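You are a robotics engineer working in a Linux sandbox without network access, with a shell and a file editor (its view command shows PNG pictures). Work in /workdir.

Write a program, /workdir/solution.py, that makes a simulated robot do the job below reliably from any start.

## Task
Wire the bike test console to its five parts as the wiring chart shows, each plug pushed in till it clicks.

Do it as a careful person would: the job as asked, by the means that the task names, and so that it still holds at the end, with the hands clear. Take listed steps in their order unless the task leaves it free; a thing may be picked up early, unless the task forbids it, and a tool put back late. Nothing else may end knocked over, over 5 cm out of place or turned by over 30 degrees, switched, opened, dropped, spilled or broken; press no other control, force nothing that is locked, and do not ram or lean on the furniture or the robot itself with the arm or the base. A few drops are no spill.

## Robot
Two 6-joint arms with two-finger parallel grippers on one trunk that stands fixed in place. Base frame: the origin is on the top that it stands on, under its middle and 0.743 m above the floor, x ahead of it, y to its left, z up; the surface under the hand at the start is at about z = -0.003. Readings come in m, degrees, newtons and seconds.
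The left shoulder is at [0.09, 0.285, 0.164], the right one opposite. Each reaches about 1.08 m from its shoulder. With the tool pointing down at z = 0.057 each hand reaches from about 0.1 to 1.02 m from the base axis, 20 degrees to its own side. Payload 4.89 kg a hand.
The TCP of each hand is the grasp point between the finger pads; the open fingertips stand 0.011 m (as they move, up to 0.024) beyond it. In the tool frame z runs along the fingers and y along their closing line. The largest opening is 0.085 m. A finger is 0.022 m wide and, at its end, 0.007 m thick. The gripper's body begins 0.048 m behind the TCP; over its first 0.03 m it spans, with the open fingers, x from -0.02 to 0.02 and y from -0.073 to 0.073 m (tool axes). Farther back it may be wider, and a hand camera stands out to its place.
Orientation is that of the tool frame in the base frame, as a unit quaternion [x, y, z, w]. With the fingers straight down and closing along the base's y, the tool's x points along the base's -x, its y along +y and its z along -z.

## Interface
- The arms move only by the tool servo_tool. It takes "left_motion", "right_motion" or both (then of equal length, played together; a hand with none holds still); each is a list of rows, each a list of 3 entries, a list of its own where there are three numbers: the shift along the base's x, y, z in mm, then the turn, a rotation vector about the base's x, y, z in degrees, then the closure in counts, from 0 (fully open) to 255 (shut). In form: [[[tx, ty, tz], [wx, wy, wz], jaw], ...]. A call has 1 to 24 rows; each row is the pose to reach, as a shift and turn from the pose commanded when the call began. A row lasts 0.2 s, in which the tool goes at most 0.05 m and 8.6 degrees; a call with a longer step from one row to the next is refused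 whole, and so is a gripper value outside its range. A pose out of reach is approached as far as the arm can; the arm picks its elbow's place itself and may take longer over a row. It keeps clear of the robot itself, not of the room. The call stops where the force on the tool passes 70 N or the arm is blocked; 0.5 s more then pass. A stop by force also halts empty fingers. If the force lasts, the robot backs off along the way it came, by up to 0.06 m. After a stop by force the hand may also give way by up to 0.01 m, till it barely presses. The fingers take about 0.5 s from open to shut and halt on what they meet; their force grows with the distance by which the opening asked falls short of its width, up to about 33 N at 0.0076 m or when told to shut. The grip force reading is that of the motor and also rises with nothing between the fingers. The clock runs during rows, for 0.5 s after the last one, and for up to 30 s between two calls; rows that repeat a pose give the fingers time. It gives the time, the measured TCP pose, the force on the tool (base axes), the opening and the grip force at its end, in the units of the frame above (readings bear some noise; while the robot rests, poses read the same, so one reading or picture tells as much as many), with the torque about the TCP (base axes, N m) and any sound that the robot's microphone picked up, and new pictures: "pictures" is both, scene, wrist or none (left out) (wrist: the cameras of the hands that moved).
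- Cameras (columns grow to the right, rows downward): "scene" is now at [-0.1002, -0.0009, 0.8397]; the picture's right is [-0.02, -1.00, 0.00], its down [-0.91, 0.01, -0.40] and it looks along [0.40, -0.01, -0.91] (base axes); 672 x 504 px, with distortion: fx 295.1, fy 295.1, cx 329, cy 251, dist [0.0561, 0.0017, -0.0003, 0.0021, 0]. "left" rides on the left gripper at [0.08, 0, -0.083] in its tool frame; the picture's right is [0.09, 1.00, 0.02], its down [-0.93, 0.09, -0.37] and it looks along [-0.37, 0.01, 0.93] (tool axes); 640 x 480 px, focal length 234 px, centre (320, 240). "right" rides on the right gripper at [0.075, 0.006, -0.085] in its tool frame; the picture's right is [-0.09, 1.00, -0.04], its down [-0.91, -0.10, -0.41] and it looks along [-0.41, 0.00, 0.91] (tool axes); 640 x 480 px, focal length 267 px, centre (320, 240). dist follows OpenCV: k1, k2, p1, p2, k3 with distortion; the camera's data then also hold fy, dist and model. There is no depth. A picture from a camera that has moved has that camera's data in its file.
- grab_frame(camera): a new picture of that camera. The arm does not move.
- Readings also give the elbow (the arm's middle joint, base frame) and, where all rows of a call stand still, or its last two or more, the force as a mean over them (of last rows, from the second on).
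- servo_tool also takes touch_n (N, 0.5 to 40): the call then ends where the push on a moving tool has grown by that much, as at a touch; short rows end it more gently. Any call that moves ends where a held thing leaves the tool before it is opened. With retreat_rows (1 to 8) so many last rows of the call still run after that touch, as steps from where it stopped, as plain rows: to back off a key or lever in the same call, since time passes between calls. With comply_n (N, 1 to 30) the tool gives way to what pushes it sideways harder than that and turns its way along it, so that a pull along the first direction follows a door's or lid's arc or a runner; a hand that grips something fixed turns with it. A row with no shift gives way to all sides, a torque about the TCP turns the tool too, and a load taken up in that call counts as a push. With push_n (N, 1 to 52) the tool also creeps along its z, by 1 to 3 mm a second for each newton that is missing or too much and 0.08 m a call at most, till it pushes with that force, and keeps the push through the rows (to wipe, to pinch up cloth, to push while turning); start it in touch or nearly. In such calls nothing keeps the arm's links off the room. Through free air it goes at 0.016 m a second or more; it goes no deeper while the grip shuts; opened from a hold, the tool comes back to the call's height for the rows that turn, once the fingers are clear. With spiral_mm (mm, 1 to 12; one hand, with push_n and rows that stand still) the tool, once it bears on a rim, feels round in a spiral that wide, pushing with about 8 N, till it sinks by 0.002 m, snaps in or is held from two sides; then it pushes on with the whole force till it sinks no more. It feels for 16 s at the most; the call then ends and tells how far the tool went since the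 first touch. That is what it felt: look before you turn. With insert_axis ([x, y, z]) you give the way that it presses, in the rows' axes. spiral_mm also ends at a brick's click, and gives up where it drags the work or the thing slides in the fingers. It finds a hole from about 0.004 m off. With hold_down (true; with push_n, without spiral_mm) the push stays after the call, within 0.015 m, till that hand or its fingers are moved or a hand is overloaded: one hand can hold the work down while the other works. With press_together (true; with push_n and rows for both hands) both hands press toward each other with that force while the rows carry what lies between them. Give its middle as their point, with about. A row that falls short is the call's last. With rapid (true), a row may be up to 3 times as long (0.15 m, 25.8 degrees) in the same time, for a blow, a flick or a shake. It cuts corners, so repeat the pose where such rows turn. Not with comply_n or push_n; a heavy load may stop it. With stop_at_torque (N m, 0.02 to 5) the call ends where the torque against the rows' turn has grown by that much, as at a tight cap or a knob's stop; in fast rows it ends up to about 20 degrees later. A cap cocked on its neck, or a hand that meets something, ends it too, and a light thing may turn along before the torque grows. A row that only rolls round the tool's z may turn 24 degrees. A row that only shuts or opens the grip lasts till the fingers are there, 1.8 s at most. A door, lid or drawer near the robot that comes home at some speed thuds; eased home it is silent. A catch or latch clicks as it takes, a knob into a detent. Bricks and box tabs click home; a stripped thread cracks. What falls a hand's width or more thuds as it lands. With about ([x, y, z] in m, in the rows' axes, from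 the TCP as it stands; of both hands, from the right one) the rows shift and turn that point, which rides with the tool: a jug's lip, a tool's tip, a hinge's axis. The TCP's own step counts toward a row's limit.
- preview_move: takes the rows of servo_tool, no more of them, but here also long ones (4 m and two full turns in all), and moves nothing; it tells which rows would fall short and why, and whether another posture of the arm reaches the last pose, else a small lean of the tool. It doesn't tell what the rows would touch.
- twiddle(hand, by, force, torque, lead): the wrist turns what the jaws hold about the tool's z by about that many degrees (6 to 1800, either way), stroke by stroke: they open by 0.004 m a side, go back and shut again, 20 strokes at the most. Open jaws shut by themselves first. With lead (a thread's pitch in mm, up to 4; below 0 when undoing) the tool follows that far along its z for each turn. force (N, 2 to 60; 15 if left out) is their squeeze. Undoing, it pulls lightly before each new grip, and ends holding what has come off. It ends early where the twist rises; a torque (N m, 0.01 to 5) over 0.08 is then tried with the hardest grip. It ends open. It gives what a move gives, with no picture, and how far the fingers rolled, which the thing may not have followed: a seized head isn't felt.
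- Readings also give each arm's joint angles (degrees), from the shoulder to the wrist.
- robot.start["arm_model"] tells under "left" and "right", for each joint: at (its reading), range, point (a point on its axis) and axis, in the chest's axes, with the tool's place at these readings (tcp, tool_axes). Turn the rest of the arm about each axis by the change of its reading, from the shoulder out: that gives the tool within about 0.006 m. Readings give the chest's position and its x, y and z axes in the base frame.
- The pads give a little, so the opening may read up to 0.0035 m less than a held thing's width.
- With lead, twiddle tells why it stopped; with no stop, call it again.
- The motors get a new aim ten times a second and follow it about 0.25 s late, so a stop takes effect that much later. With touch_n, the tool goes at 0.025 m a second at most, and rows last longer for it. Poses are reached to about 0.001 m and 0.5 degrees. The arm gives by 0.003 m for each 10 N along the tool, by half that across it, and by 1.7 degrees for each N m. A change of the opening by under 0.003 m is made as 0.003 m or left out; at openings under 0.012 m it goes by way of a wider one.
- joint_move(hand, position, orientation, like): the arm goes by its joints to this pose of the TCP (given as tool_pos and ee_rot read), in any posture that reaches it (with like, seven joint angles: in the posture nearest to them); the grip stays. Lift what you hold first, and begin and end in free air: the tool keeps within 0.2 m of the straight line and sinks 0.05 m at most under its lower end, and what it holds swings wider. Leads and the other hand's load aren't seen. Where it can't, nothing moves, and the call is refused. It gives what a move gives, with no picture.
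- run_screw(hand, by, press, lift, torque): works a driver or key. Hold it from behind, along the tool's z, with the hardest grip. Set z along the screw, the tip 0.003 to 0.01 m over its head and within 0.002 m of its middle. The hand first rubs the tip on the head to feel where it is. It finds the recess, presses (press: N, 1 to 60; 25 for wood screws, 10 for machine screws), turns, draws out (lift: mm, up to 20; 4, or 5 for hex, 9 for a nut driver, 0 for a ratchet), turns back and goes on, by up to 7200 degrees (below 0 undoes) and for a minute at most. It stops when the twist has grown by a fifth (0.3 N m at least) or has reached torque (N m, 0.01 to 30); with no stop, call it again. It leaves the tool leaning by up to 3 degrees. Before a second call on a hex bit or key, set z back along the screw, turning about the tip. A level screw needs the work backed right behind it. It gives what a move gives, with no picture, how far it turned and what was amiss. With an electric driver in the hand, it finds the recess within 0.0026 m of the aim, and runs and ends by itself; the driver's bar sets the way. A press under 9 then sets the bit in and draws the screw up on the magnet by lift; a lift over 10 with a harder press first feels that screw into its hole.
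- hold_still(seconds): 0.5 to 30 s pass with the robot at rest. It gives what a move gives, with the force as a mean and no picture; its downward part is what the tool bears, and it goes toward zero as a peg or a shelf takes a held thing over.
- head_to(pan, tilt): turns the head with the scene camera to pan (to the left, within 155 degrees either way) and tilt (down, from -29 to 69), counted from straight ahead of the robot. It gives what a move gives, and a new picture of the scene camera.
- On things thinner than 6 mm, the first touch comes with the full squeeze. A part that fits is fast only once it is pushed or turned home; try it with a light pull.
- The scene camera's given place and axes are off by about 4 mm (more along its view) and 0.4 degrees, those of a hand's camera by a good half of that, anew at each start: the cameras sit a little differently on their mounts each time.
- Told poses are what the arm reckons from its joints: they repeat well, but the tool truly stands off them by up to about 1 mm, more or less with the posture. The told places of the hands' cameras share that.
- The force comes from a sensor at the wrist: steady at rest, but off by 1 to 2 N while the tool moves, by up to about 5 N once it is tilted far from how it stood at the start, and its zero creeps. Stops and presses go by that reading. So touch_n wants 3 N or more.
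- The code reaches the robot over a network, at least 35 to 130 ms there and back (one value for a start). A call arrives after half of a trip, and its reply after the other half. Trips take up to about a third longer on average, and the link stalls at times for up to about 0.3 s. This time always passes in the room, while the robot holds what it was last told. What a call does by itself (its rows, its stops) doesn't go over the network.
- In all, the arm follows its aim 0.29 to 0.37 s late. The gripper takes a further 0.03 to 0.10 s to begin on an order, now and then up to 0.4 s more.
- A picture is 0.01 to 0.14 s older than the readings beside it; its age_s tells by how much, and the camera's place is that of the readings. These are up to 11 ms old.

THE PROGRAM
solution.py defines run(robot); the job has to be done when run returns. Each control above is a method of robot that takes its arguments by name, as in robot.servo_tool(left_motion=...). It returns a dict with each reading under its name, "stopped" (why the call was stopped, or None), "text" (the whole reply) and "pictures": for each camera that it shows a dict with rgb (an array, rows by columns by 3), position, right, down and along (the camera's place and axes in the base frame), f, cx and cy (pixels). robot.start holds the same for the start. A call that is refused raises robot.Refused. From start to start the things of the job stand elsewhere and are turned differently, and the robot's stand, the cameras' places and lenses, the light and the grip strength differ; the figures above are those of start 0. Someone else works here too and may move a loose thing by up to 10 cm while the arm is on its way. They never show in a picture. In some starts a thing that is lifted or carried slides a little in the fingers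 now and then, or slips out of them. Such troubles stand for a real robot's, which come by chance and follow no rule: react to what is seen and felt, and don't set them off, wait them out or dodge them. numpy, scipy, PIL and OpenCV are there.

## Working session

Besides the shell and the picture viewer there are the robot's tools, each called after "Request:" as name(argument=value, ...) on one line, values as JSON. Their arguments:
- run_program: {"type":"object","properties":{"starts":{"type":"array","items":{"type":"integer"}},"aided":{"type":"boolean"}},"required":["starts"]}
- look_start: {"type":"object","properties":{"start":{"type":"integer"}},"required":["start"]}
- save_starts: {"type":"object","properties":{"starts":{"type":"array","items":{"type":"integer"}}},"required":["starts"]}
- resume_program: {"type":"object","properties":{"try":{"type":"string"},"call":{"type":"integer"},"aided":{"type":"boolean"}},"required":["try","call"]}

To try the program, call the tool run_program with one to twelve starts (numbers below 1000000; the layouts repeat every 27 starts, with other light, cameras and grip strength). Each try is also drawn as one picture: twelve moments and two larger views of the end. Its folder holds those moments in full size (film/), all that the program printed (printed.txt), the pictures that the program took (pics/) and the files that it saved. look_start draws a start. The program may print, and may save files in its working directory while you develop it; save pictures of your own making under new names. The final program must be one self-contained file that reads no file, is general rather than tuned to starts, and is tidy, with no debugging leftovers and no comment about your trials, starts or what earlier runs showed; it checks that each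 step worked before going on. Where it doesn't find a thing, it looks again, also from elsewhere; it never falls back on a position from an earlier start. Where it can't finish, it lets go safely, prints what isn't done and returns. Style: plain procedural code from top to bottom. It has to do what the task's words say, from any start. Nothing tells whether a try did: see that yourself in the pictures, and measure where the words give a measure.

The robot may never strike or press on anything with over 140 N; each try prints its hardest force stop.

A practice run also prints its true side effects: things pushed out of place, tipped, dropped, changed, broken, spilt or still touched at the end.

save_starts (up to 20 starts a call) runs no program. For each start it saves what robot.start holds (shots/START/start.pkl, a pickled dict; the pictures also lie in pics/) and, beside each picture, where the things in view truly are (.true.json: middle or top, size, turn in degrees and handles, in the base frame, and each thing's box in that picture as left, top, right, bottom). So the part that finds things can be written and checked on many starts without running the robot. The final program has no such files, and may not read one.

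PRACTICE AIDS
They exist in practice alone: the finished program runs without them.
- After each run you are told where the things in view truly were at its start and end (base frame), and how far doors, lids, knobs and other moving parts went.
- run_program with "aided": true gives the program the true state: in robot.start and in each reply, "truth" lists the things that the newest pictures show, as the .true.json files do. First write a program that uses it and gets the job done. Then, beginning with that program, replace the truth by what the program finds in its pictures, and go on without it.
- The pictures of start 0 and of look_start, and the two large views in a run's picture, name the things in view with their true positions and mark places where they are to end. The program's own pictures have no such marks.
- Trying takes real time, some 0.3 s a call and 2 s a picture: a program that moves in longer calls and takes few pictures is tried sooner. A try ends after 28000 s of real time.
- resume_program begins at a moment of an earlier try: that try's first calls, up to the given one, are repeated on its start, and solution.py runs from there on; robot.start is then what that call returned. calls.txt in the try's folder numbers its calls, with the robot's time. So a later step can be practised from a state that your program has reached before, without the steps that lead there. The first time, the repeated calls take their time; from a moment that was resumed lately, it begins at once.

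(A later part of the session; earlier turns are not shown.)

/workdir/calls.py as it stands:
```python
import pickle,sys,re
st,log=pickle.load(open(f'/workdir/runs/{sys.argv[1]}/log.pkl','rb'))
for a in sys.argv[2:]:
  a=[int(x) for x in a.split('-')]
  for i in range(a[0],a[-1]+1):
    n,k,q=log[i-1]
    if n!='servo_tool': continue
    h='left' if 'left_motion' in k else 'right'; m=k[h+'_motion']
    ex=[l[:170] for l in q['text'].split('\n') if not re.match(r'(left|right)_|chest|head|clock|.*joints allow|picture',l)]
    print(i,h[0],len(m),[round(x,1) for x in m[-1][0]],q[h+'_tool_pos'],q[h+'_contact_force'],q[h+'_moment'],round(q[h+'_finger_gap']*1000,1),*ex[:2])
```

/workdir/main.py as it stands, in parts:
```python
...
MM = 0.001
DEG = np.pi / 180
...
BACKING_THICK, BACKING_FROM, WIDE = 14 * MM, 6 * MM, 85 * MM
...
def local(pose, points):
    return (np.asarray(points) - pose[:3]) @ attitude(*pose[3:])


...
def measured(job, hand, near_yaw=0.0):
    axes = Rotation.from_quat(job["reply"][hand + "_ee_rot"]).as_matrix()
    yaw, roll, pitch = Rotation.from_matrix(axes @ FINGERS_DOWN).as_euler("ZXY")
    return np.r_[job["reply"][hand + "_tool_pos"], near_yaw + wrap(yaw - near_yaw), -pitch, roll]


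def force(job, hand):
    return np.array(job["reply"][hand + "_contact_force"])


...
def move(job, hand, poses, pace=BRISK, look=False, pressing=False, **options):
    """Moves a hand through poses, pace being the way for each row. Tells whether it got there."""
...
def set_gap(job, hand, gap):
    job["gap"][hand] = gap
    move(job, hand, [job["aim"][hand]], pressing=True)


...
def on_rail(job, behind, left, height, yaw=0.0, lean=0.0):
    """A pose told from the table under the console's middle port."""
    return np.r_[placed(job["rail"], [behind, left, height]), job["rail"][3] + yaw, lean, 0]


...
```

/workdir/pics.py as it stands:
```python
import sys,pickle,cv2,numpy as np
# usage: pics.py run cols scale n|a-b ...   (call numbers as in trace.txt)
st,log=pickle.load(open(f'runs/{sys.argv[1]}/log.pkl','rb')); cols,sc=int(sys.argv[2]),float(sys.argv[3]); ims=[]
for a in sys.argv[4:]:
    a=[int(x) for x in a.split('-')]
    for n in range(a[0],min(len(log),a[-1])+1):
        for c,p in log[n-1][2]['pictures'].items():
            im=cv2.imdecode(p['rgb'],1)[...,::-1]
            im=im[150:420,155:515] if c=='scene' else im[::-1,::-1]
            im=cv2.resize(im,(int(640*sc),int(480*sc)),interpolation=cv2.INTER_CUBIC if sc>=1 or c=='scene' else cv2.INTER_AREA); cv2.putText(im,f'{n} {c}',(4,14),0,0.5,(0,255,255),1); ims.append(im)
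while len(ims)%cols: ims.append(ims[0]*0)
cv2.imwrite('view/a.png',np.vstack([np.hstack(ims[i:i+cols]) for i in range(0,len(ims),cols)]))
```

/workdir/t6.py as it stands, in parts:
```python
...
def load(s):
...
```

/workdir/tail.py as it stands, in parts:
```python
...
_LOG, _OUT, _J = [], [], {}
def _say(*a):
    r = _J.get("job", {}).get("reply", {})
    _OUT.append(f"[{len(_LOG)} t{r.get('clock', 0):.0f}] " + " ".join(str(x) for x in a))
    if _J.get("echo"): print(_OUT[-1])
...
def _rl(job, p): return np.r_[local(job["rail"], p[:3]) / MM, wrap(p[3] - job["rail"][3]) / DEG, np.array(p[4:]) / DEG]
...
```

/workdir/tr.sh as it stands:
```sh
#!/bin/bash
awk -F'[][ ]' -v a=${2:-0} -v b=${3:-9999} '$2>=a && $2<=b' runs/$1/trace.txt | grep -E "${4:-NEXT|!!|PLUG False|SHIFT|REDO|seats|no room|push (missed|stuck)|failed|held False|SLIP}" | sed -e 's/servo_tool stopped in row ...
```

View /workdir/view/a.png

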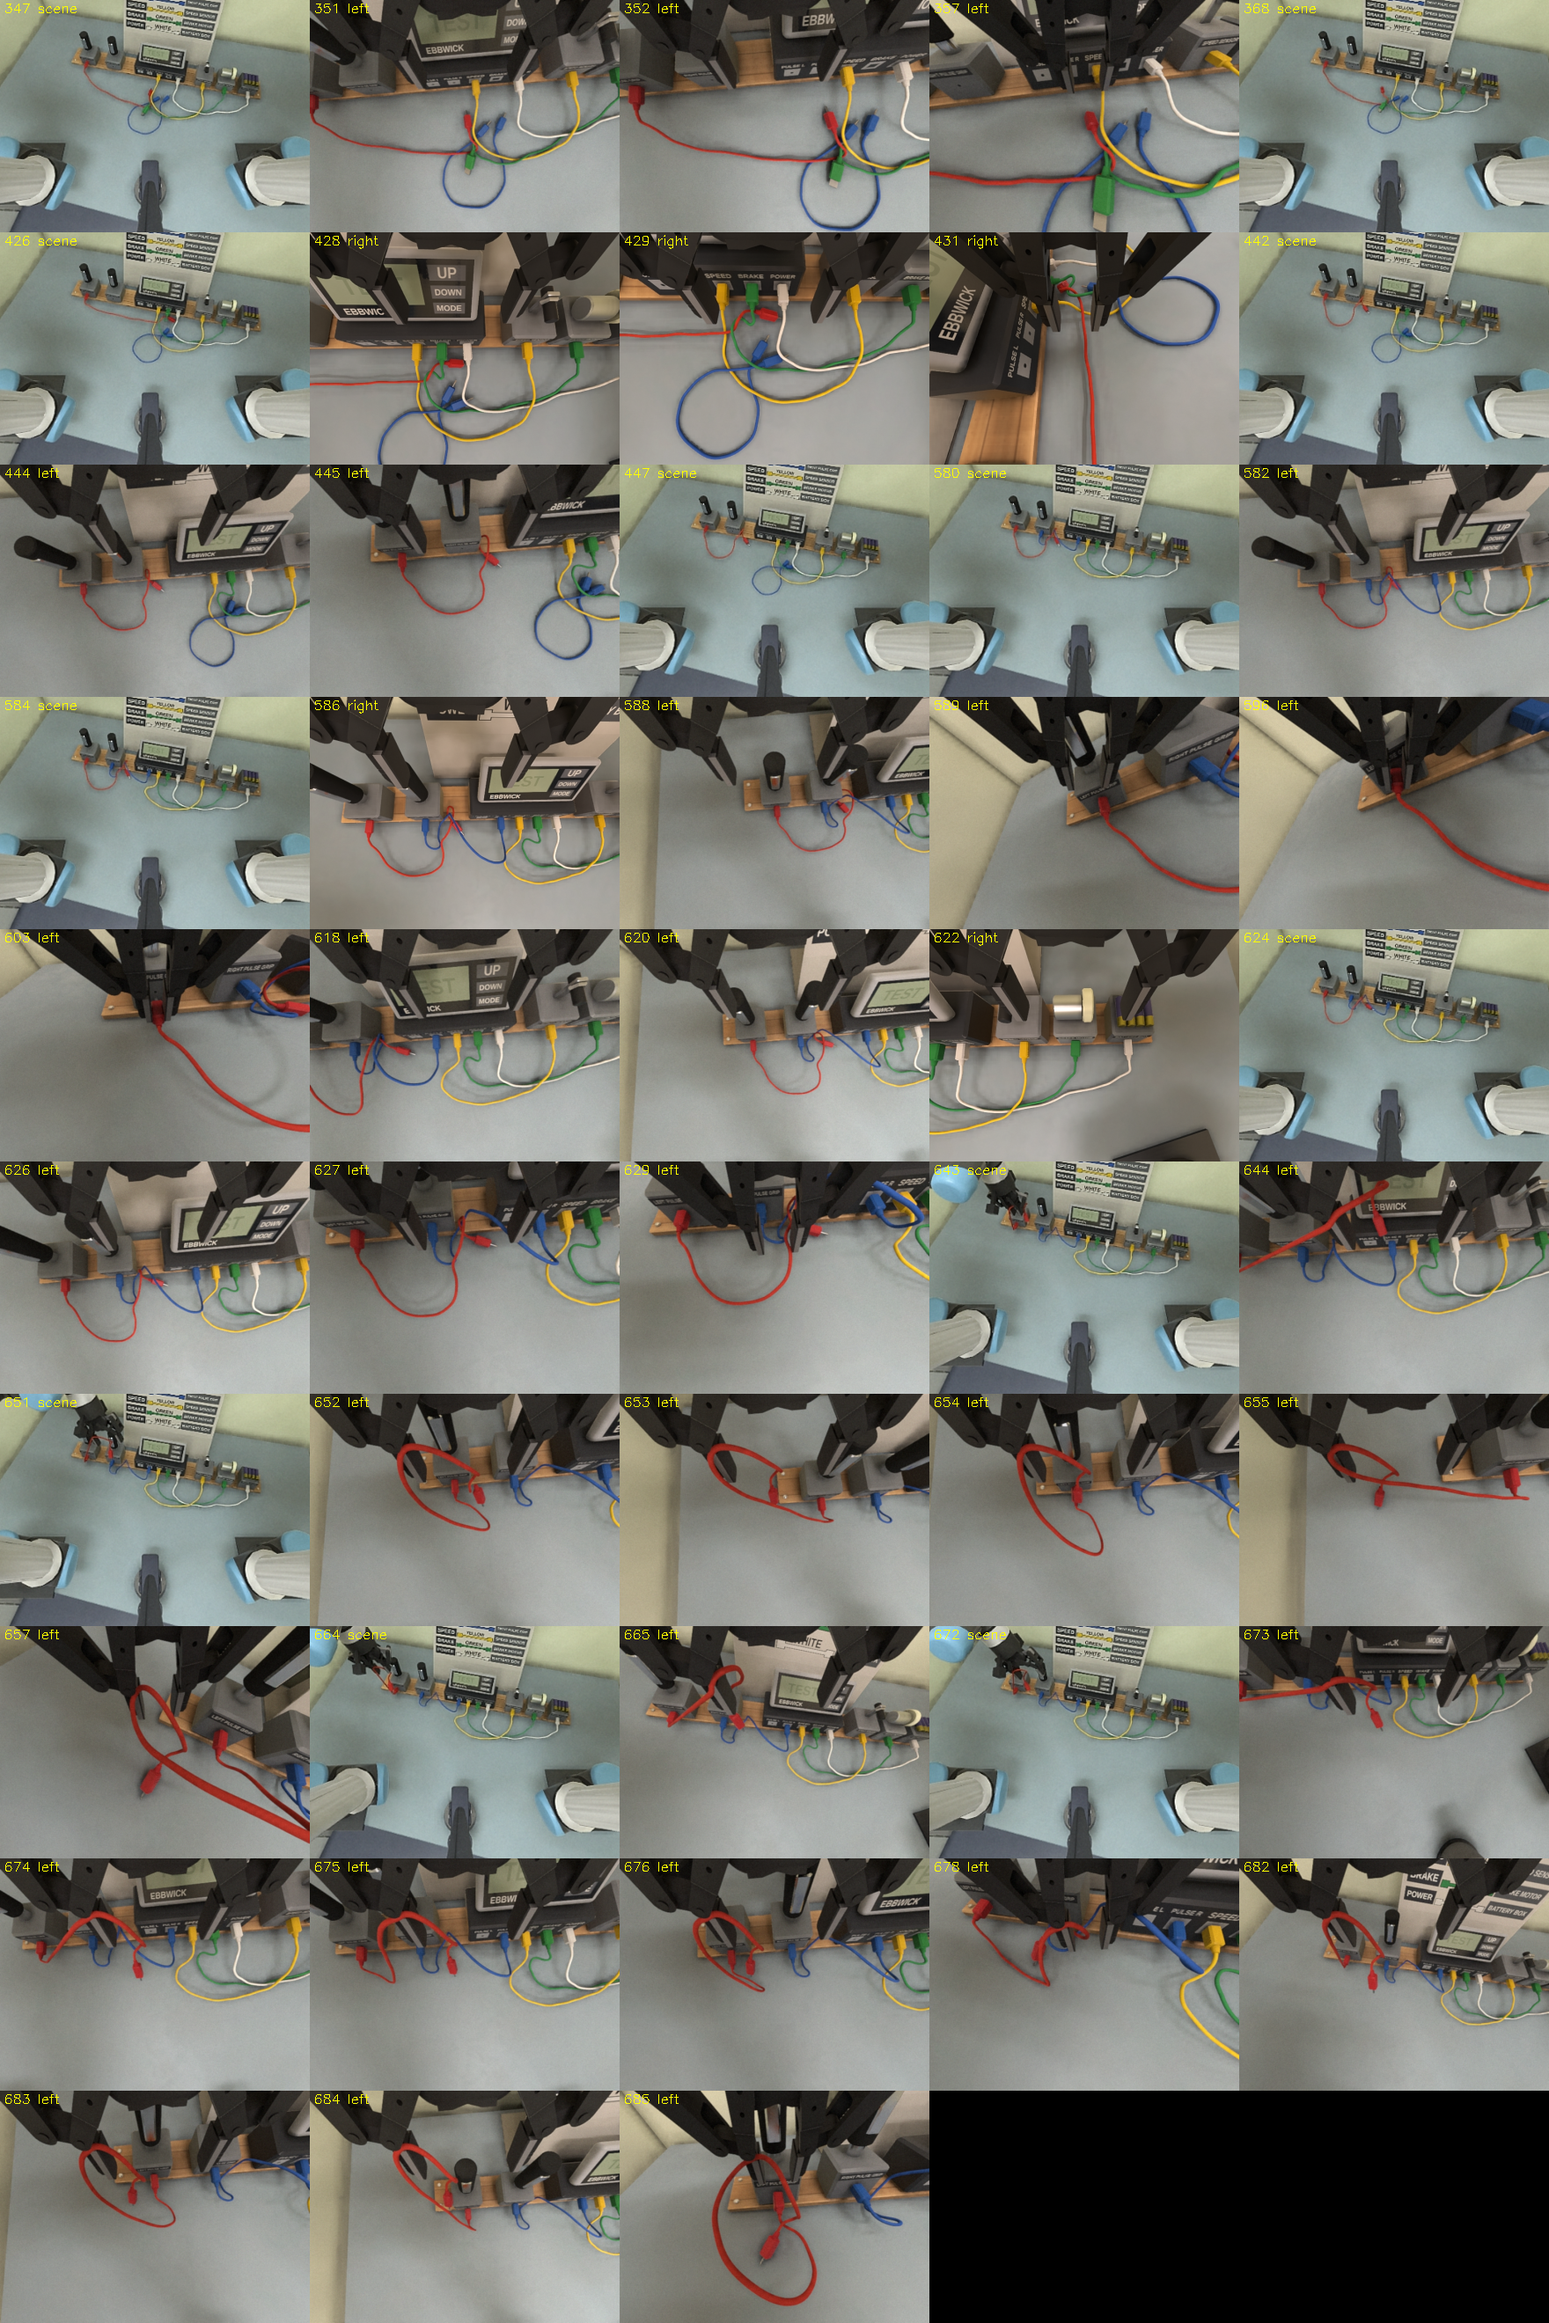

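```bash
cd /workdir && W=110 ./tr.sh 022_start101 720 1100 | grep -v "its limit" | head -90; python3 - <<'EOF'
import pickle,cv2,numpy as np
st,log=pickle.load(open('/workdir/runs/022_start101/log.pkl','rb')); ims=[]
for n,(x0,y0) in ((445,(250,90)),(627,(220,60)),(629,(220,60)),(652,(120,40)),(657,(200,60)),(683,(110,60))):
    p=list(log[n-1][2]['pictures'].values())[0]; im=cv2.imdecode(p['rgb'],1)[::-1,::-1,::-1]
    ims.append(cv2.resize(im[y0:y0+180,x0:x0+220],None,fx=2.4,fy=2.4,interpolation=cv2.INTER_CUBIC))
cv2.imwrite('/workdir/view/b.png',np.vstack([np.hstack(ims[:3]),np.hstack(ims[3:])]))
EOF
```

```text
[722 t1367] seats right {7: 0.2, 8: 0.4, 9: 0.8}
[728 t1377]   !! servo_tool None ['heard: thud']
[730 t1385]   no room [ 9.3 -5.1 30.4]
[730 t1385]   SHIFT False goal to [-51, 116, 0]
[733 t1389] NEXT red [-28, 176, 125] -> 0 left  0.0
[735 t1395]   no room [10.2 -0.0 31.7]
[735 t1395]   SHIFT False goal to [-53, 118, 0]
[738 t1400] NEXT red [-28, 176, 125] -> 0 left  0.0
[740 t1406]   no room [10.0 -5.3 30.1]
[740 t1406]   SHIFT False goal to [-53, 119, 0]
[743 t1410] NEXT red [-28, 176, 125] -> 0 right  0.0
[745 t1417]   SHIFT False goal to [-53, 119, 0]
[748 t1422] NEXT red [-28, 176, 125] -> 0 left  0.0
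[750 t1428]   SHIFT False goal to [-53, 119, 0]
[752 t1436] seats left {5: 0.8}
[760 t1448]   !! servo_tool None ['heard: pop']
[780 t1495] REDO red
[781 t1500] seats left {1: 0.9, 2: 0.7, 3: 0.6, 4: 1.0}
[783 t1507] seats left {5: 0.2, 6: 0.0}
[785 t1514] seats right {7: 0.5, 8: 0.7, 9: 0.2}
[788 t1518] NEXT red [-28, 176, 125] -> 0 left  0.0
[790 t1524]   no room [ 9.3 -6.5 30.4]
[790 t1524]   SHIFT False goal to [-54, 120, 0]
[793 t1528] NEXT red [-28, 176, 125] -> 0 left  0.0
[795 t1534]   no room [ 9.6 -5.0 30.7]
[795 t1534]   SHIFT False goal to [-55, 121, 0]
[798 t1538] NEXT red [-28, 176, 125] -> 0 right  0.0
[800 t1546]   no room [10.4 -0.0 28.8]
[800 t1546]   SHIFT False goal to [-54, 120, 0]
[803 t1550] NEXT red [-28, 176, 125] -> 0 left  0.0
[805 t1557]   SHIFT False goal to [-54, 120, 0]
[808 t1561] NEXT red [-32, 226, 13] -> 0 left  12.6
[811 t1569]   SHIFT False goal to [-55, 121, 0]
[813 t1577] seats left {5: 0.1}
[821 t1589]   !! servo_tool None ['heard: pop']
[840 t1634] REDO red
[841 t1639] seats left {1: 0.5, 2: 0.6, 3: 0.5, 4: 0.7}
[843 t1646] seats left {5: 0.3, 6: -0.1}
[845 t1653] seats right {7: 0.3, 8: 0.4, 9: 0.1}
[848 t1657] NEXT red [-28, 176, 125] -> 0 left  0.0
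[850 t1663]   no room [ 9.5 -6.7 30.2]
[850 t1663]   SHIFT False goal to [-49, 114, 0]
[853 t1667] NEXT red [-28, 176, 118] -> 0 left  0.0
[855 t1673]   no room [ 9.6 -5.4 30.5]
[855 t1673]   SHIFT False goal to [-54, 120, 0]
[858 t1677] NEXT red [-28, 176, 125] -> 0 right  0.0
[860 t1684]   SHIFT False goal to [-52, 118, 0]
[863 t1689] NEXT red [-28, 176, 118] -> 0 left  0.0
[865 t1695]   SHIFT False goal to [-54, 120, 0]
[868 t1699] NEXT red [-34, 226, 13] -> 0 left  12.6
[871 t1708]   SHIFT False goal to [-54, 120, 0]
[873 t1715] seats left {5: 0.3}
[881 t1728]   !! servo_tool None ['heard: pop']
[900 t1774] REDO red
[901 t1778] seats left {1: 0.8, 2: 0.7, 3: 0.4, 4: 0.5}
[903 t1786] seats left {5: 0.3, 6: -0.0}
[905 t1792] seats right {7: 0.1, 8: 0.5, 9: 0.6}
[908 t1796] NEXT red [-28, 176, 118] -> 0 left  0.0
[910 t1802]   no room [10.4 -4.9 29.5]
[910 t1802]   SHIFT False goal to [-54, 119, 0]
[913 t1806] NEXT red [-28, 176, 118] -> 0 left  0.0
[915 t1812]   no room [10.5 -0.0 30.4]
[915 t1812]   SHIFT False goal to [-55, 121, 0]
[918 t1816] NEXT red [-28, 176, 118] -> 0 right  0.0
[920 t1824]   no room [10.8 -0.0 28.6]
[920 t1824]   SHIFT False goal to [-54, 120, 0]
[923 t1828] NEXT red [-28, 176, 125] -> 0 left  0.0
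[925 t1834]   SHIFT False goal to [-54, 121, 0]
[928 t1838] NEXT red [-44, 222, -145] -> 0 left  12.6
[931 t1847]   SHIFT False goal to [-54, 120, 0]
[933 t1855] seats left {5: 0.5}
[941 t1866]   !! servo_tool None ['heard: pop']
[950 t1893]     push missed  -13.2/6 -12.9/13 side [0.3 0.8] [0.9 2.4]
[964 t1917] REDO red
[965 t1921] seats left {1: 0.9, 2: 0.8, 3: 0.5, 4: 0.7}
[967 t1929] seats left {5: -0.3, 6: -0.2}
[969 t1936] seats right {7: 0.1, 8: 0.3, 9: 0.2}
[972 t1939] NEXT red [-28, 176, 125] -> 0 left  0.0
[974 t1946]   no room [ 9.6 -7.5 29.8]
[974 t1946]   SHIFT False goal to [-51, 117, 0]
[977 t1950] NEXT red [-28, 176, 118] -> 0 left  0.0
[979 t1956]   no room [10.5 -5.5 29.6]
[979 t1956]   SHIFT False goal to [-54, 121, 0]
[982 t1960] NEXT red [-28, 176, 118] -> 0 right  0.0
[984 t1967]   SHIFT False goal to [-52, 118, 0]
[987 t1972] NEXT red [-28, 176, 118] -> 0 left  0.0
[989 t1978]   SHIFT False goal to [-55, 120, 0]
[992 t1982] NEXT red [-32, 226, 13] -> 0 left  12.6
[995 t1991]   SHIFT False goal to [-54, 121, 0]
[997 t1998] seats left {5: 0.1}
```

View /workdir/view/b.png

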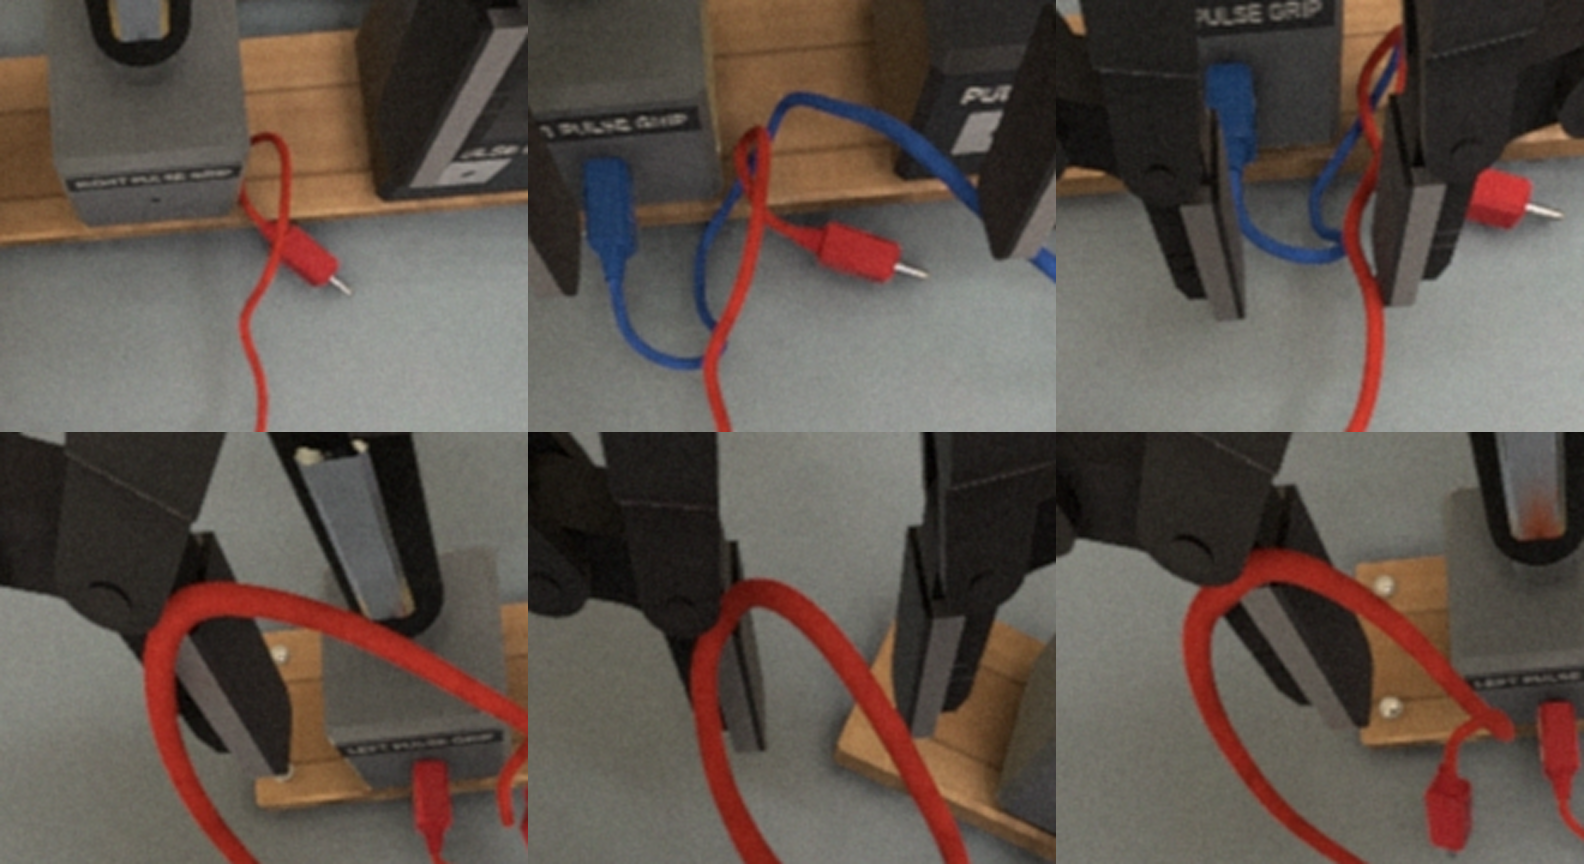

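```bash
cd /workdir && python3 pics.py 022_start101 3 0.9 720-730 786-790; python3 calls.py 022_start101 719-721 760-768 | cut -c1-150; W=100 ./tr.sh 022_start103 | grep -v '!!.*changed'
```

```text
719 l 12 [-207.2, -41.4, 387.4] [0.4478, 0.2118, 0.2967] [3.2, 2.3, -31.6] [-1.37, -0.11, -0.23] 77.1 stops so far: 38, the hardest at 118 N stopped i
720 l 10 [-147.8, -31.8, 323.3] [0.4333, 0.21, 0.3014] [5.1, 2.4, -32.4] [-1.47, -0.11, -0.32] 78.4 stops so far: 39, the hardest at 120 N stopped in 
721 l 10 [-133.3, -30.0, 318.6] [0.4217, 0.2086, 0.3016] [6.2, 2.8, -33.3] [-1.65, -0.14, -0.38] 83.5 stops so far: 40, the hardest at 120 N stopped i
760 l 12 [-29.4, 6.2, 0.0] [0.467, 0.2944, 0.0503] [-0.2, 0.0, -0.5] [0.0, -0.07, 0.01] 17.6 heard: pop stops so far: 43, the hardest at 120 N
763 l 24 [-20.7, 81.9, 33.7] [0.446, 0.3759, 0.0842] [0.0, -0.7, -0.9] [0.09, -0.07, 0.03] 17.6 stops so far: 43, the hardest at 120 N
764 l 24 [-13.2, 53.1, 0.2] [0.4328, 0.4291, 0.0839] [0.1, 0.2, -1.0] [-0.03, -0.03, 0.0] 17.6 stops so far: 43, the hardest at 120 N
765 l 24 [30.0, -115.1, -0.4] [0.4632, 0.3145, 0.0834] [-0.2, -0.1, -0.9] [0.0, -0.09, 0.01] 17.3 stops so far: 43, the hardest at 120 N
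766 l 12 [5.0, -19.2, -33.7] [0.4681, 0.2951, 0.05] [0.1, -0.5, -0.4] [0.07, -0.03, 0.01] 17.3 stops so far: 43, the hardest at 120 N
767 l 2 [11.7, -2.7, 0.0] [0.4797, 0.2921, 0.0498] [-0.9, -0.3, -0.8] [0.02, -0.16, 0.02] 17.3 stops so far: 43, the hardest at 120 N
768 l 3 [6.3, -1.4, 0.0] [0.4854, 0.2915, 0.0502] [-2.9, -0.4, -0.1] [-0.04, -0.13, -0.03] 17.3 stops so far: 43, the hardest at 120 N
[19 t42] NEXT red [-46, 248, -26] -> 0 left  0.0
[53 t98] NEXT yellow [-130, -258, -26] -> 2 right  1.0
[88 t157] NEXT white [-70, -22, -26] -> 4 right  1.7
[90 t165]   no room [ 7.8 -7.1  0.0]
[104 t192]   SHIFT True  to [-91, -54, -40]
[109 t196] NEXT white [-96, -102, -33] -> 9 right  2.4
[111 t203]   no room [ 5.5 -0.0  0.0]
[124 t230]   SHIFT True  to [-126, -103, -67]
[129 t233] NEXT white [-108, -134, -56] -> 9 right  2.3
[159 t292] NEXT white [-42, -370, -56] -> 4 right  1.6
[165 t300] NEXT white [-84, -20, 34] -> 4 right  2.4
[167 t307]   no room [ 7.0  6.1 -0.0]
[180 t336]   SHIFT True  to [-123, -127, 29]
[185 t339] NEXT yellow [-120, -334, -78] -> 7 right  3.8
[192 t349]     pick_up failed (array([ 1.0, -0.3,  0.0, -0.2, -0.8,  0.4]), np.float64(0.49605639535
[197 t352] NEXT red [-30, 276, 27] -> 5 left  4.4
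[199 t360]   no room [ 7.0 -0.0  0.0]
[213 t388]   SHIFT True  to [-78, 286, 45]
[218 t391] NEXT red [-70, 294, 49] -> 5 left  4.4
[257 t442] NEXT green [-98, 150, 27] -> 8 right DRAW 0.5
[278 t481]   SHIFT True  to [-207, 8, 57]
[288 t485] NEXT green [-144, 52, 12] -> 8 right DRAW 0.7
[337 t570] NEXT white [-88, -82, 34] -> 4 right  5.0
[339 t578]   no room [ 5.9 -0.0 -0.0]
[353 t606]   SHIFT False  to [-126, -128, 63]
[358 t609] NEXT white [-94, -82, 49] -> 4 right  3.5
[360 t616]   no room [ 5.1 -0.0 -0.0]
[374 t644]   SHIFT False  to [-123, -116, 59]
[379 t647] NEXT yellow [-104, -350, -78] -> 7 right  5.8
[413 t703] NEXT green [-126, -52, 49] -> 3 right  7.5
[415 t710]   no room [ 6.0 -0.0  0.0]
[428 t736]   SHIFT True  to [-157, -59, 21]
[433 t739] NEXT green [-118, -26, 57] -> 3 right  6.8
[465 t790] NEXT white [-92, -86, 42] -> 4 left  4.3
[467 t798]   no room [ 6.7 -0.0 -0.0]
[481 t825]   SHIFT False  to [-131, -130, 71]
[483 t833] seats right {9: 1.2}
[488 t847]     pick_up failed (array([ 1.1,  0.2, -0.5,  0.2,  0.1, -0.2]), np.float64(0.66494456597
[489 t851] REDO white
[491 t851] NEXT white [-52, -358, -71] -> 4 right  3.5
[497 t859] NEXT white [-138, -180, -108] -> 4 right  4.2
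[501 t866] NEXT white [-52, -358, -71] -> 4 right  3.5
[507 t874] NEXT white [-132, -164, 64] -> 4 right  4.2
[510 t882]   no room [4.3 0.0 0.0]
[522 t904]   SHIFT False  to [-181, -220, 40]
[528 t907] NEXT blue [-88, -58, 12] -> 6 left DRAW 1.2
[530 t914]   no room [ 6.1  0.0 -0.0]
[544 t943]   SHIFT True  to [-236, -14, -28]
[549 t946] NEXT white [-94, -84, 27] -> 4 right  4.1
[551 t953]   no room [ 7.6  0.0 -0.0]
[563 t974]   SHIFT False  to [-128, -112, 56]
[565 t981] seats right {9: 1.3}
[573 t993]   !! servo_tool None ['heard: pop']
[599 t1023]   PLUG False
[600 t1026] REDO white
[601 t1030] seats left {0: 0.1, 2: 0.5, 3: -0.2}
[603 t1037] seats left {5: 0.3}
[605 t1045] seats right {7: 0.7, 8: 0.2}
[611 t1048] NEXT blue [-170, -14, 19] -> 6 left DRAW 0.5
[652 t1130] NEXT blue [-106, 66, -48] -> 1 left  1.2
[654 t1137]   no room [ 10.7 -15.9  10.9]
[663 t1147]   !!  1 (left hand): the held thing left the tool; the commanded pose is now the measure
[668 t1165]   SHIFT True  to [-87, 24, -51]
[673 t1168] NEXT blue [-98, 36, -48] -> 1 left  3.4
[711 t1219] NEXT white [-126, 80, 64] -> 9 right DRAW 0.5
[732 t1258]   SHIFT True  to [-84, 149, 51]
[742 t1262] NEXT white [-96, 46, -78] -> 9 right DRAW 0.5
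[745 t1272]   no room [ 7.2 -0.0 -0.0]
[764 t1300]   SHIFT True  to [-68, 178, 56]
[774 t1305] NEXT white [-94, 122, 57] -> 9 right DRAW 1.2
[776 t1313]   no room [  7.1  -5.3 -17.4]
[794 t1341]   SHIFT True  to [-141, 83, 96]
[804 t1346] NEXT white [-138, 126, 79] -> 9 right DRAW 0.5
[852 t1433] NEXT white [-88, -12, 79] -> 4 right  0.7
[854 t1440]   no room [ 22.9   0.0 -32.0]
[867 t1469]   SHIFT True  to [-93, -147, 128]
[872 t1474] NEXT white [-120, -104, 117] -> 4 right  0.0
[901 t1530] seats left {0: 0.4, 1: 0.5, 2: 0.6, 3: 0.1, 4: 1.8}
[903 t1537] seats left {5: 0.6, 6: 0.5}
[905 t1544] seats right {7: 0.4, 8: 0.1, 9: 1.1}
```

View /workdir/view/a.png

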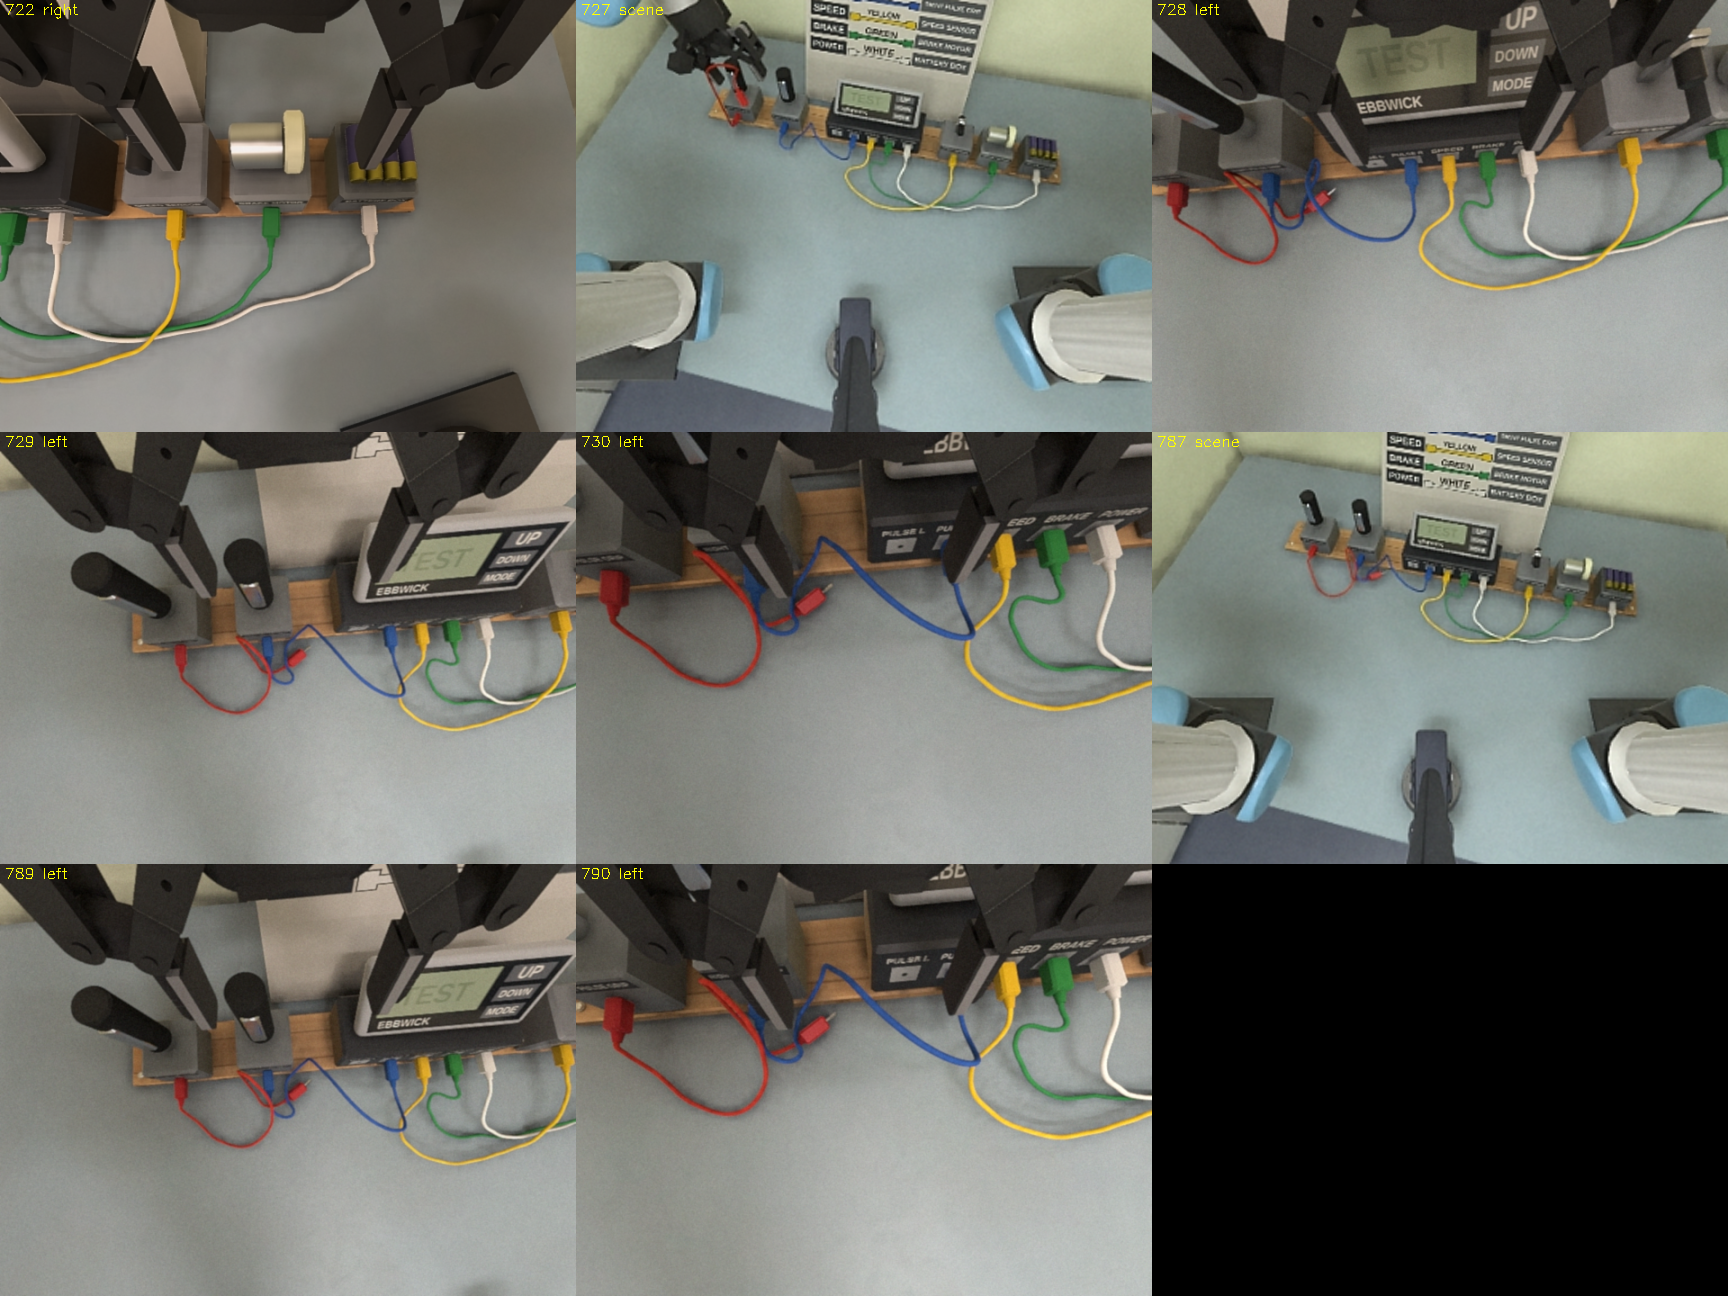

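```bash
cd /workdir && grep -n -E " 11(5[5-9]|6[0-9]|7[0-3])\.. s" runs/022_start101/calls.txt; sed -n 700,790p runs/022_start101/calls.txt | grep -E " 14(2|3)[0-9]\.. s"; cat dev.py | head -30; cat exp.py | head -30; head -c 600 runs/020_start94/printed.txt; tail -25 runs/020_start94/solution.py
```

```text
630:630 1155.5 s servo_tool
631:631 1158.7 s servo_tool
632:632 1159.7 s servo_tool
633:633 1160.8 s servo_tool
634:634 1161.8 s servo_tool
635:635 1162.9 s servo_tool
636:636 1171.2 s servo_tool
637:637 1173.7 s servo_tool
746 1422.1 s servo_tool
747 1422.2 s grab_frame
748 1422.4 s preview_move
749 1425.8 s servo_tool
750 1428.3 s servo_tool
751 1432.3 s servo_tool
752 1435.9 s servo_tool
753 1438.5 s servo_tool
import numpy as np, cv2, json, pickle
def loadpic(path):
    d=json.load(open(path.replace('.png','.json')))
    d={k:(np.array(v,float) if isinstance(v,list) else v) for k,v in d.items()}
    d['rgb']=cv2.imread(path)[:,:,::-1].copy()
    return d
def Rm(p): return np.array([p['right'],p['down'],p['along']],float)
def project(p,P):
    P=np.asarray(P,float); c=(P-p['position'])@Rm(p).T
    x=c[...,0]/c[...,2]; y=c[...,1]/c[...,2]
    if p.get('dist') is not None:
        k1,k2,p1,p2,k3=p['dist']; r2=x*x+y*y; k=1+k1*r2+k2*r2*r2+k3*r2**3
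        x,y=x*k+2*p1*x*y+p2*(r2+2*x*x), y*k+p1*(r2+2*y*y)+2*p2*x*y
    return np.stack([p['cx']+p['f']*x,p['cy']+p.get('fy',p['f'])*y],-1)
def ray(p,uv):
    uv=np.asarray(uv,float)
    K=np.array([[p['f'],0,p['cx']],[0,p.get('fy',p['f']),p['cy']],[0,0,1]])
    n=cv2.undistortPoints(uv.reshape(-1,1,2),K,np.array(p.get('dist',np.zeros(5)),float)).reshape(uv.shape)
    return np.concatenate([n,np.ones(n.shape[:-1]+(1,))],-1)@Rm(p)
def onz(p,uv,z):
    d=ray(p,uv); t=(z-p['position'][2])/d[...,2]
    return p['position']+d*t[...,None]
def tri(obs):
    A=np.zeros((3,3));b=np.zeros(3)
    for p,uv in obs:
        d=ray(p,uv); d/=np.linalg.norm(d); M=np.eye(3)-np.outer(d,d); A+=M; b+=M@p['position']
    X=np.linalg.solve(A,b)
    return X,[np.round(project(p,X)-uv,1) for p,uv in obs]
def wire_up(job):
    robot=job['robot']; c='green'; h='left'
    def truth(tag):
        r=robot.grab_frame(camera='scene'); T=[t for t in r['truth'] if t['name']==c+' plug']
        _say(tag,[(np.round(local(job['rail'],t['centre'])*1000).astype(int).tolist(),round(t['yaw']+90-job['rail'][3]/DEG),t['tilt'],round(1000*(t['foot_top_z'][1]-t['foot_top_z'][0]))) for t in T])
        return sorted([np.array(t['centre']) for t in T],key=lambda p:-p[1])
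    _J['job']=job
    for hand in HANDS: park(job,hand)
    find_rig(job); prepare(job,h)
    move(job,'right',[np.array([0.33,-0.42,0.7,0,0,0])])
    def get(i,lean=8):
        P=truth('now')[i]; g=look_down(job,h,P); plug=min([p for p in g['plugs'] if p['colour']==c],key=lambda p:distance(p['pose'],P))
        return g,plug,plugging_hold(job,g,plug) or body_hold(job,plug,-0.0035,0.005,0.008)
    for i,sg,l0 in ((-1,-1,0.1),(0,1,0.03),(-1,-1,0.17),(0,-1,0.17)):
        g,plug,hold=get(i); grip=grip_pose(job,h,hold,8*DEG); hover(job,h,g,plug,hold,grip)
        if take(job,h,hold,grip):
            move(job,h,[at_least(grip,0.52)],pace=25*MM); truth('up')
            touch=on_rail(job,-0.08,l0,0.44,0,8*DEG)
            move(job,h,[nudged(touch,0,-0.04*sg,0.06)],pace=15*MM); truth(f'before touch {l0}')
            move(job,h,[nudged(touch,0,0.13*sg,-0.13)],pace=15*MM); truth('laid')
            end=on_rail(job,-0.06,l0+0.25*sg,0.088,0,8*DEG)
            move(job,h,[end],pace=20*MM,look=True); truth('end')
            move(job,h,[nudged(end,up=-0.058)],pace=10*MM); let_go(job,h,0.03)
        park(job,h)
    g,plug,hold=get(0)
    plug_in(job,h,g,plug,hold,{'lean':8*DEG,'roll':0},3); park(job,h); truth('after')
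    for roll in (50,-50):
        g,plug,hold=get(-1); hold=body_hold(job,plug,0,0.002,0.011); grip=grip_pose(job,h,hold,0); hover(job,h,g,plug,hold,grip)
        move(job,h,[grip],pace=8*MM); set_gap(job,h,0); _say('gap',finger_gap(job,h))
        pt=local(grip,plug['pose'][:3]); end=pose_with(pt,on_rail(job,-0.1,0.13,0.05)[:3],job['rail'][3],0,roll*DEG)
[0, 0, 0] [186, 197, 208, 220, 255] [-0.4, -0.4, 3.8] 0.0161 
[0, 0, 0] [175] [0.1, 0.3, 0.7] 0.0267 
[1.5015, -0.6600000000000001, 0] [175] [0.4, 0.2, 0.7] 0.0267 
[0, 0, 0] [255] [0.2, -0.2, 1.1] 0.0161 
[0, 0, 0] [175] [0.2, 0.2, 1.4] 0.0267 
[-3.003, 1.3200000000000003, 0] [175] [0.6, 0.0, 0.9] 0.0267 
[0, 0, 0] [255] [-1.2, -1.2, 4.1] 0.0161 
[0, 0, 0] [175] [0.6, 0.0, 0.9] 0.0267 
[3.5035000000000003, -1.5400000000000003, 0] [175] [0.2, 0.2, 0.9] 0.0267 
[0, 0, 0] [255] [-0.2, -0.3, 0.9] 0.0161 
[0, 0, 0] [175] [0.4, -0.1, 0.8] 0.0267 
[-4.0040000000000004, 1.7600000000000002, 0] [175] [def run(robot):
    def go(d, jaws, **k):
        r = robot.servo_tool(right_motion=[[d, [0, 0, 0], jaw] for jaw in jaws], **k)
        print(d, jaws, r["right_contact_force"], r["right_finger_gap"], str(r["stopped"])[50:80])
    go([0,0,0], [186, 197, 208, 220, 255]); go([0,0,0], [175])
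    for d in (3, -6, 7, -8, 4.5):
        go([d*0.91*0.55, -d*0.4*0.55, 0], [175]); go([0,0,0], [255]); go([0,0,0], [175])
```

```bash
cd /workdir && grep sockets runs/022_start101/trace.txt | head -3; cat > exp.py <<'EOF'
def wire_up(job):
    _J['job']=job; h='left'
    job['rail']=np.array([0.4465,-0.0385,-0.004,-13*DEG,0,0]); job['walls']=[0.68,0.68]; job['table'][h]=-0.004
    def st(tag): _say(tag,_rl(job,measured(job,h)),force(job,h),np.array(job['reply'][h+'_moment'])*10,bool(job['reply']['stopped']))
    rest=np.array([0.3,0.18,0.62,0,0,0])
    start=job['aim'][h]; job['gap'][h]=0.018
    move(job,h,[start],look=True); st('start')
    move(job,h,[rest],pace=8*MM,touch_n=5); st('tug'); move(job,h,[job['aim'][h]],look=True)
    left=local(job['rail'],start[:3])[1]
    for lean in (0,60,-60,0):
        p=on_rail(job,-0.14,left,0.14,-90*DEG,lean*DEG)
        r=move(job,h,[p],pace=8*MM,touch_n=8,look=True); st(f'lean {lean} {r}')
        if lean:
            for g in (WIDE,0.018): set_gap(job,h,g)
            move(job,h,[job['aim'][h]],look=True)
    move(job,h,[rest],pace=8*MM,touch_n=5,look=True); st('tug2')
EOF
cat main.py exp.py tail.py > solution.py
```

```text
[8 t22] sockets left True [445.3 -38.1  -4.4 -12.7] 1.002 {0, 1, 2, 3, 4, 5, 6, 7, 8}
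[14 t40] sockets right True [445.6 -38.8  -3.8 -12.8] 1.002 {0, 1, 2, 3, 4, 6, 7, 8, 9}
```

Request:
resume_program(try="022_start101", call=636)

```text
start 101: the program ran to its end; ended at 1219 s after 16 calls; force stops 0; side effects: none; picture: runs/023_start101/film.png
truly, at the start (base frame, m): red lead middle [0.255, 0.268, -0.001]; red plug middle [0.357, 0.295, 0.002], turned -81.0 degrees; red plug middle [0.37, 0.265, 0.003], turned -92.0 degrees; blue lead middle [0.265, 0.022, -0.002]; blue plug middle [0.382, -0.003, 0.002], turned -125.0 degrees; blue plug middle [0.352, -0.074, 0.002], turned -137.0 degrees; yellow lead middle [0.214, -0.258, -0.002]; yellow plug middle [0.362, -0.244, 0.002], turned -93.0 degrees; yellow plug middle [0.28, -0.282, 0.002], turned -62.0 degrees; green lead middle [0.294, 0.196, 0.0]; green plug middle [0.361, 0.173, 0.003], turned -130.0 degrees; green plug middle [0.411, 0.136, 0.002], turned -107.0 degrees; white lead middle [0.247, -0.122, -0.002]; white plug middle [0.317, -0.136, 0.002], turned -125.0 degrees; white plug middle [0.376, -0.195, 0.002], turned -119.0 degrees; wiring chart middle [0.644, -0.084, 0.186], turned -103.0 degrees
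truly, at the end (base frame, m): red lead middle [0.408, 0.181, 0.059]; red plug middle [0.51, 0.285, 0.037], turned -103.0 degrees; red plug middle [0.34, 0.158, 0.005], turned -92.0 degrees; blue lead middle [0.433, 0.098, 0.052]; blue plug middle [0.447, 0.004, 0.037], turned 77.0 degrees; blue plug middle [0.484, 0.168, 0.037], turned -103.0 degrees; yellow lead middle [0.323, -0.084, 0.02]; yellow plug middle [0.438, -0.037, 0.037], turned -103.0 degrees; yellow plug middle [0.396, -0.222, 0.037], turned -103.0 degrees; green lead middle [0.327, -0.143, 0.015]; green plug middle [0.428, -0.078, 0.037], turned -103.0 degrees; green plug middle [0.375, -0.309, 0.037], turned -105.0 degrees; white lead middle [0.307, -0.228, 0.011]; white plug middle [0.416, -0.119, 0.037], turned -100.0 degrees; white plug middle [0.353, -0.402, 0.037], turned -104.0 degrees
Not done: the rail and its chart were not found, so nothing is wired.
```

```bash
cd /workdir && cut -c1-170 runs/023_start101/trace.txt; python3 pics.py 023_start101 5 0.5 1-16
```

```text
[1 t1172] start [-89.6 191.7 213.8   1.4   0.1  -0.3] [ 0.3  0.3 -2.7] [ 0.2 -0.6 -0.7] False
[2 t1172]   !! servo_tool stopped in row 3 (left hand): the force on the tool changed by as much as was asked; the commanded pose now lies on the row's line, as far along
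[2 t1174] tug [-91.3 191.5 221.2   1.3   0.2  -0.4] [ 1.5  1.8 -4.6] [-0.5 -0.3 -0.7] True
[4 t1180] lean 0 True [-140.0  191.0  140.6  -89.7   -0.2    0.1] [-0.4 -0.8 -0.6] [ 1.2 -0.3  0.0] False
[5 t1182] lean 60 True [-139.8  190.8  140.5  -89.7   59.8   -0.2] [-1.6 -1.6 -0.6] [ 0.3 -1.3  1.4] False
[9 t1191] lean -60 True [-140.2  191.1  140.8  -89.8  -60.0    0.3] [ 0.9 -0.1 -0.2] [0.3 0.7 1.5] False
[13 t1197] lean 0 True [-140.1  190.6  140.8  -89.7   -0.2    0.1] [-0.2 -0.7 -0.7] [ 0.9 -0.3 -0.2] False
[16 t1219] tug2 [-192.2  179.5  625.1   13.2   -0.3    0.1] [-0.6 -0.8 -1.1] [ 1.1 -0.8 -0.3] False
```

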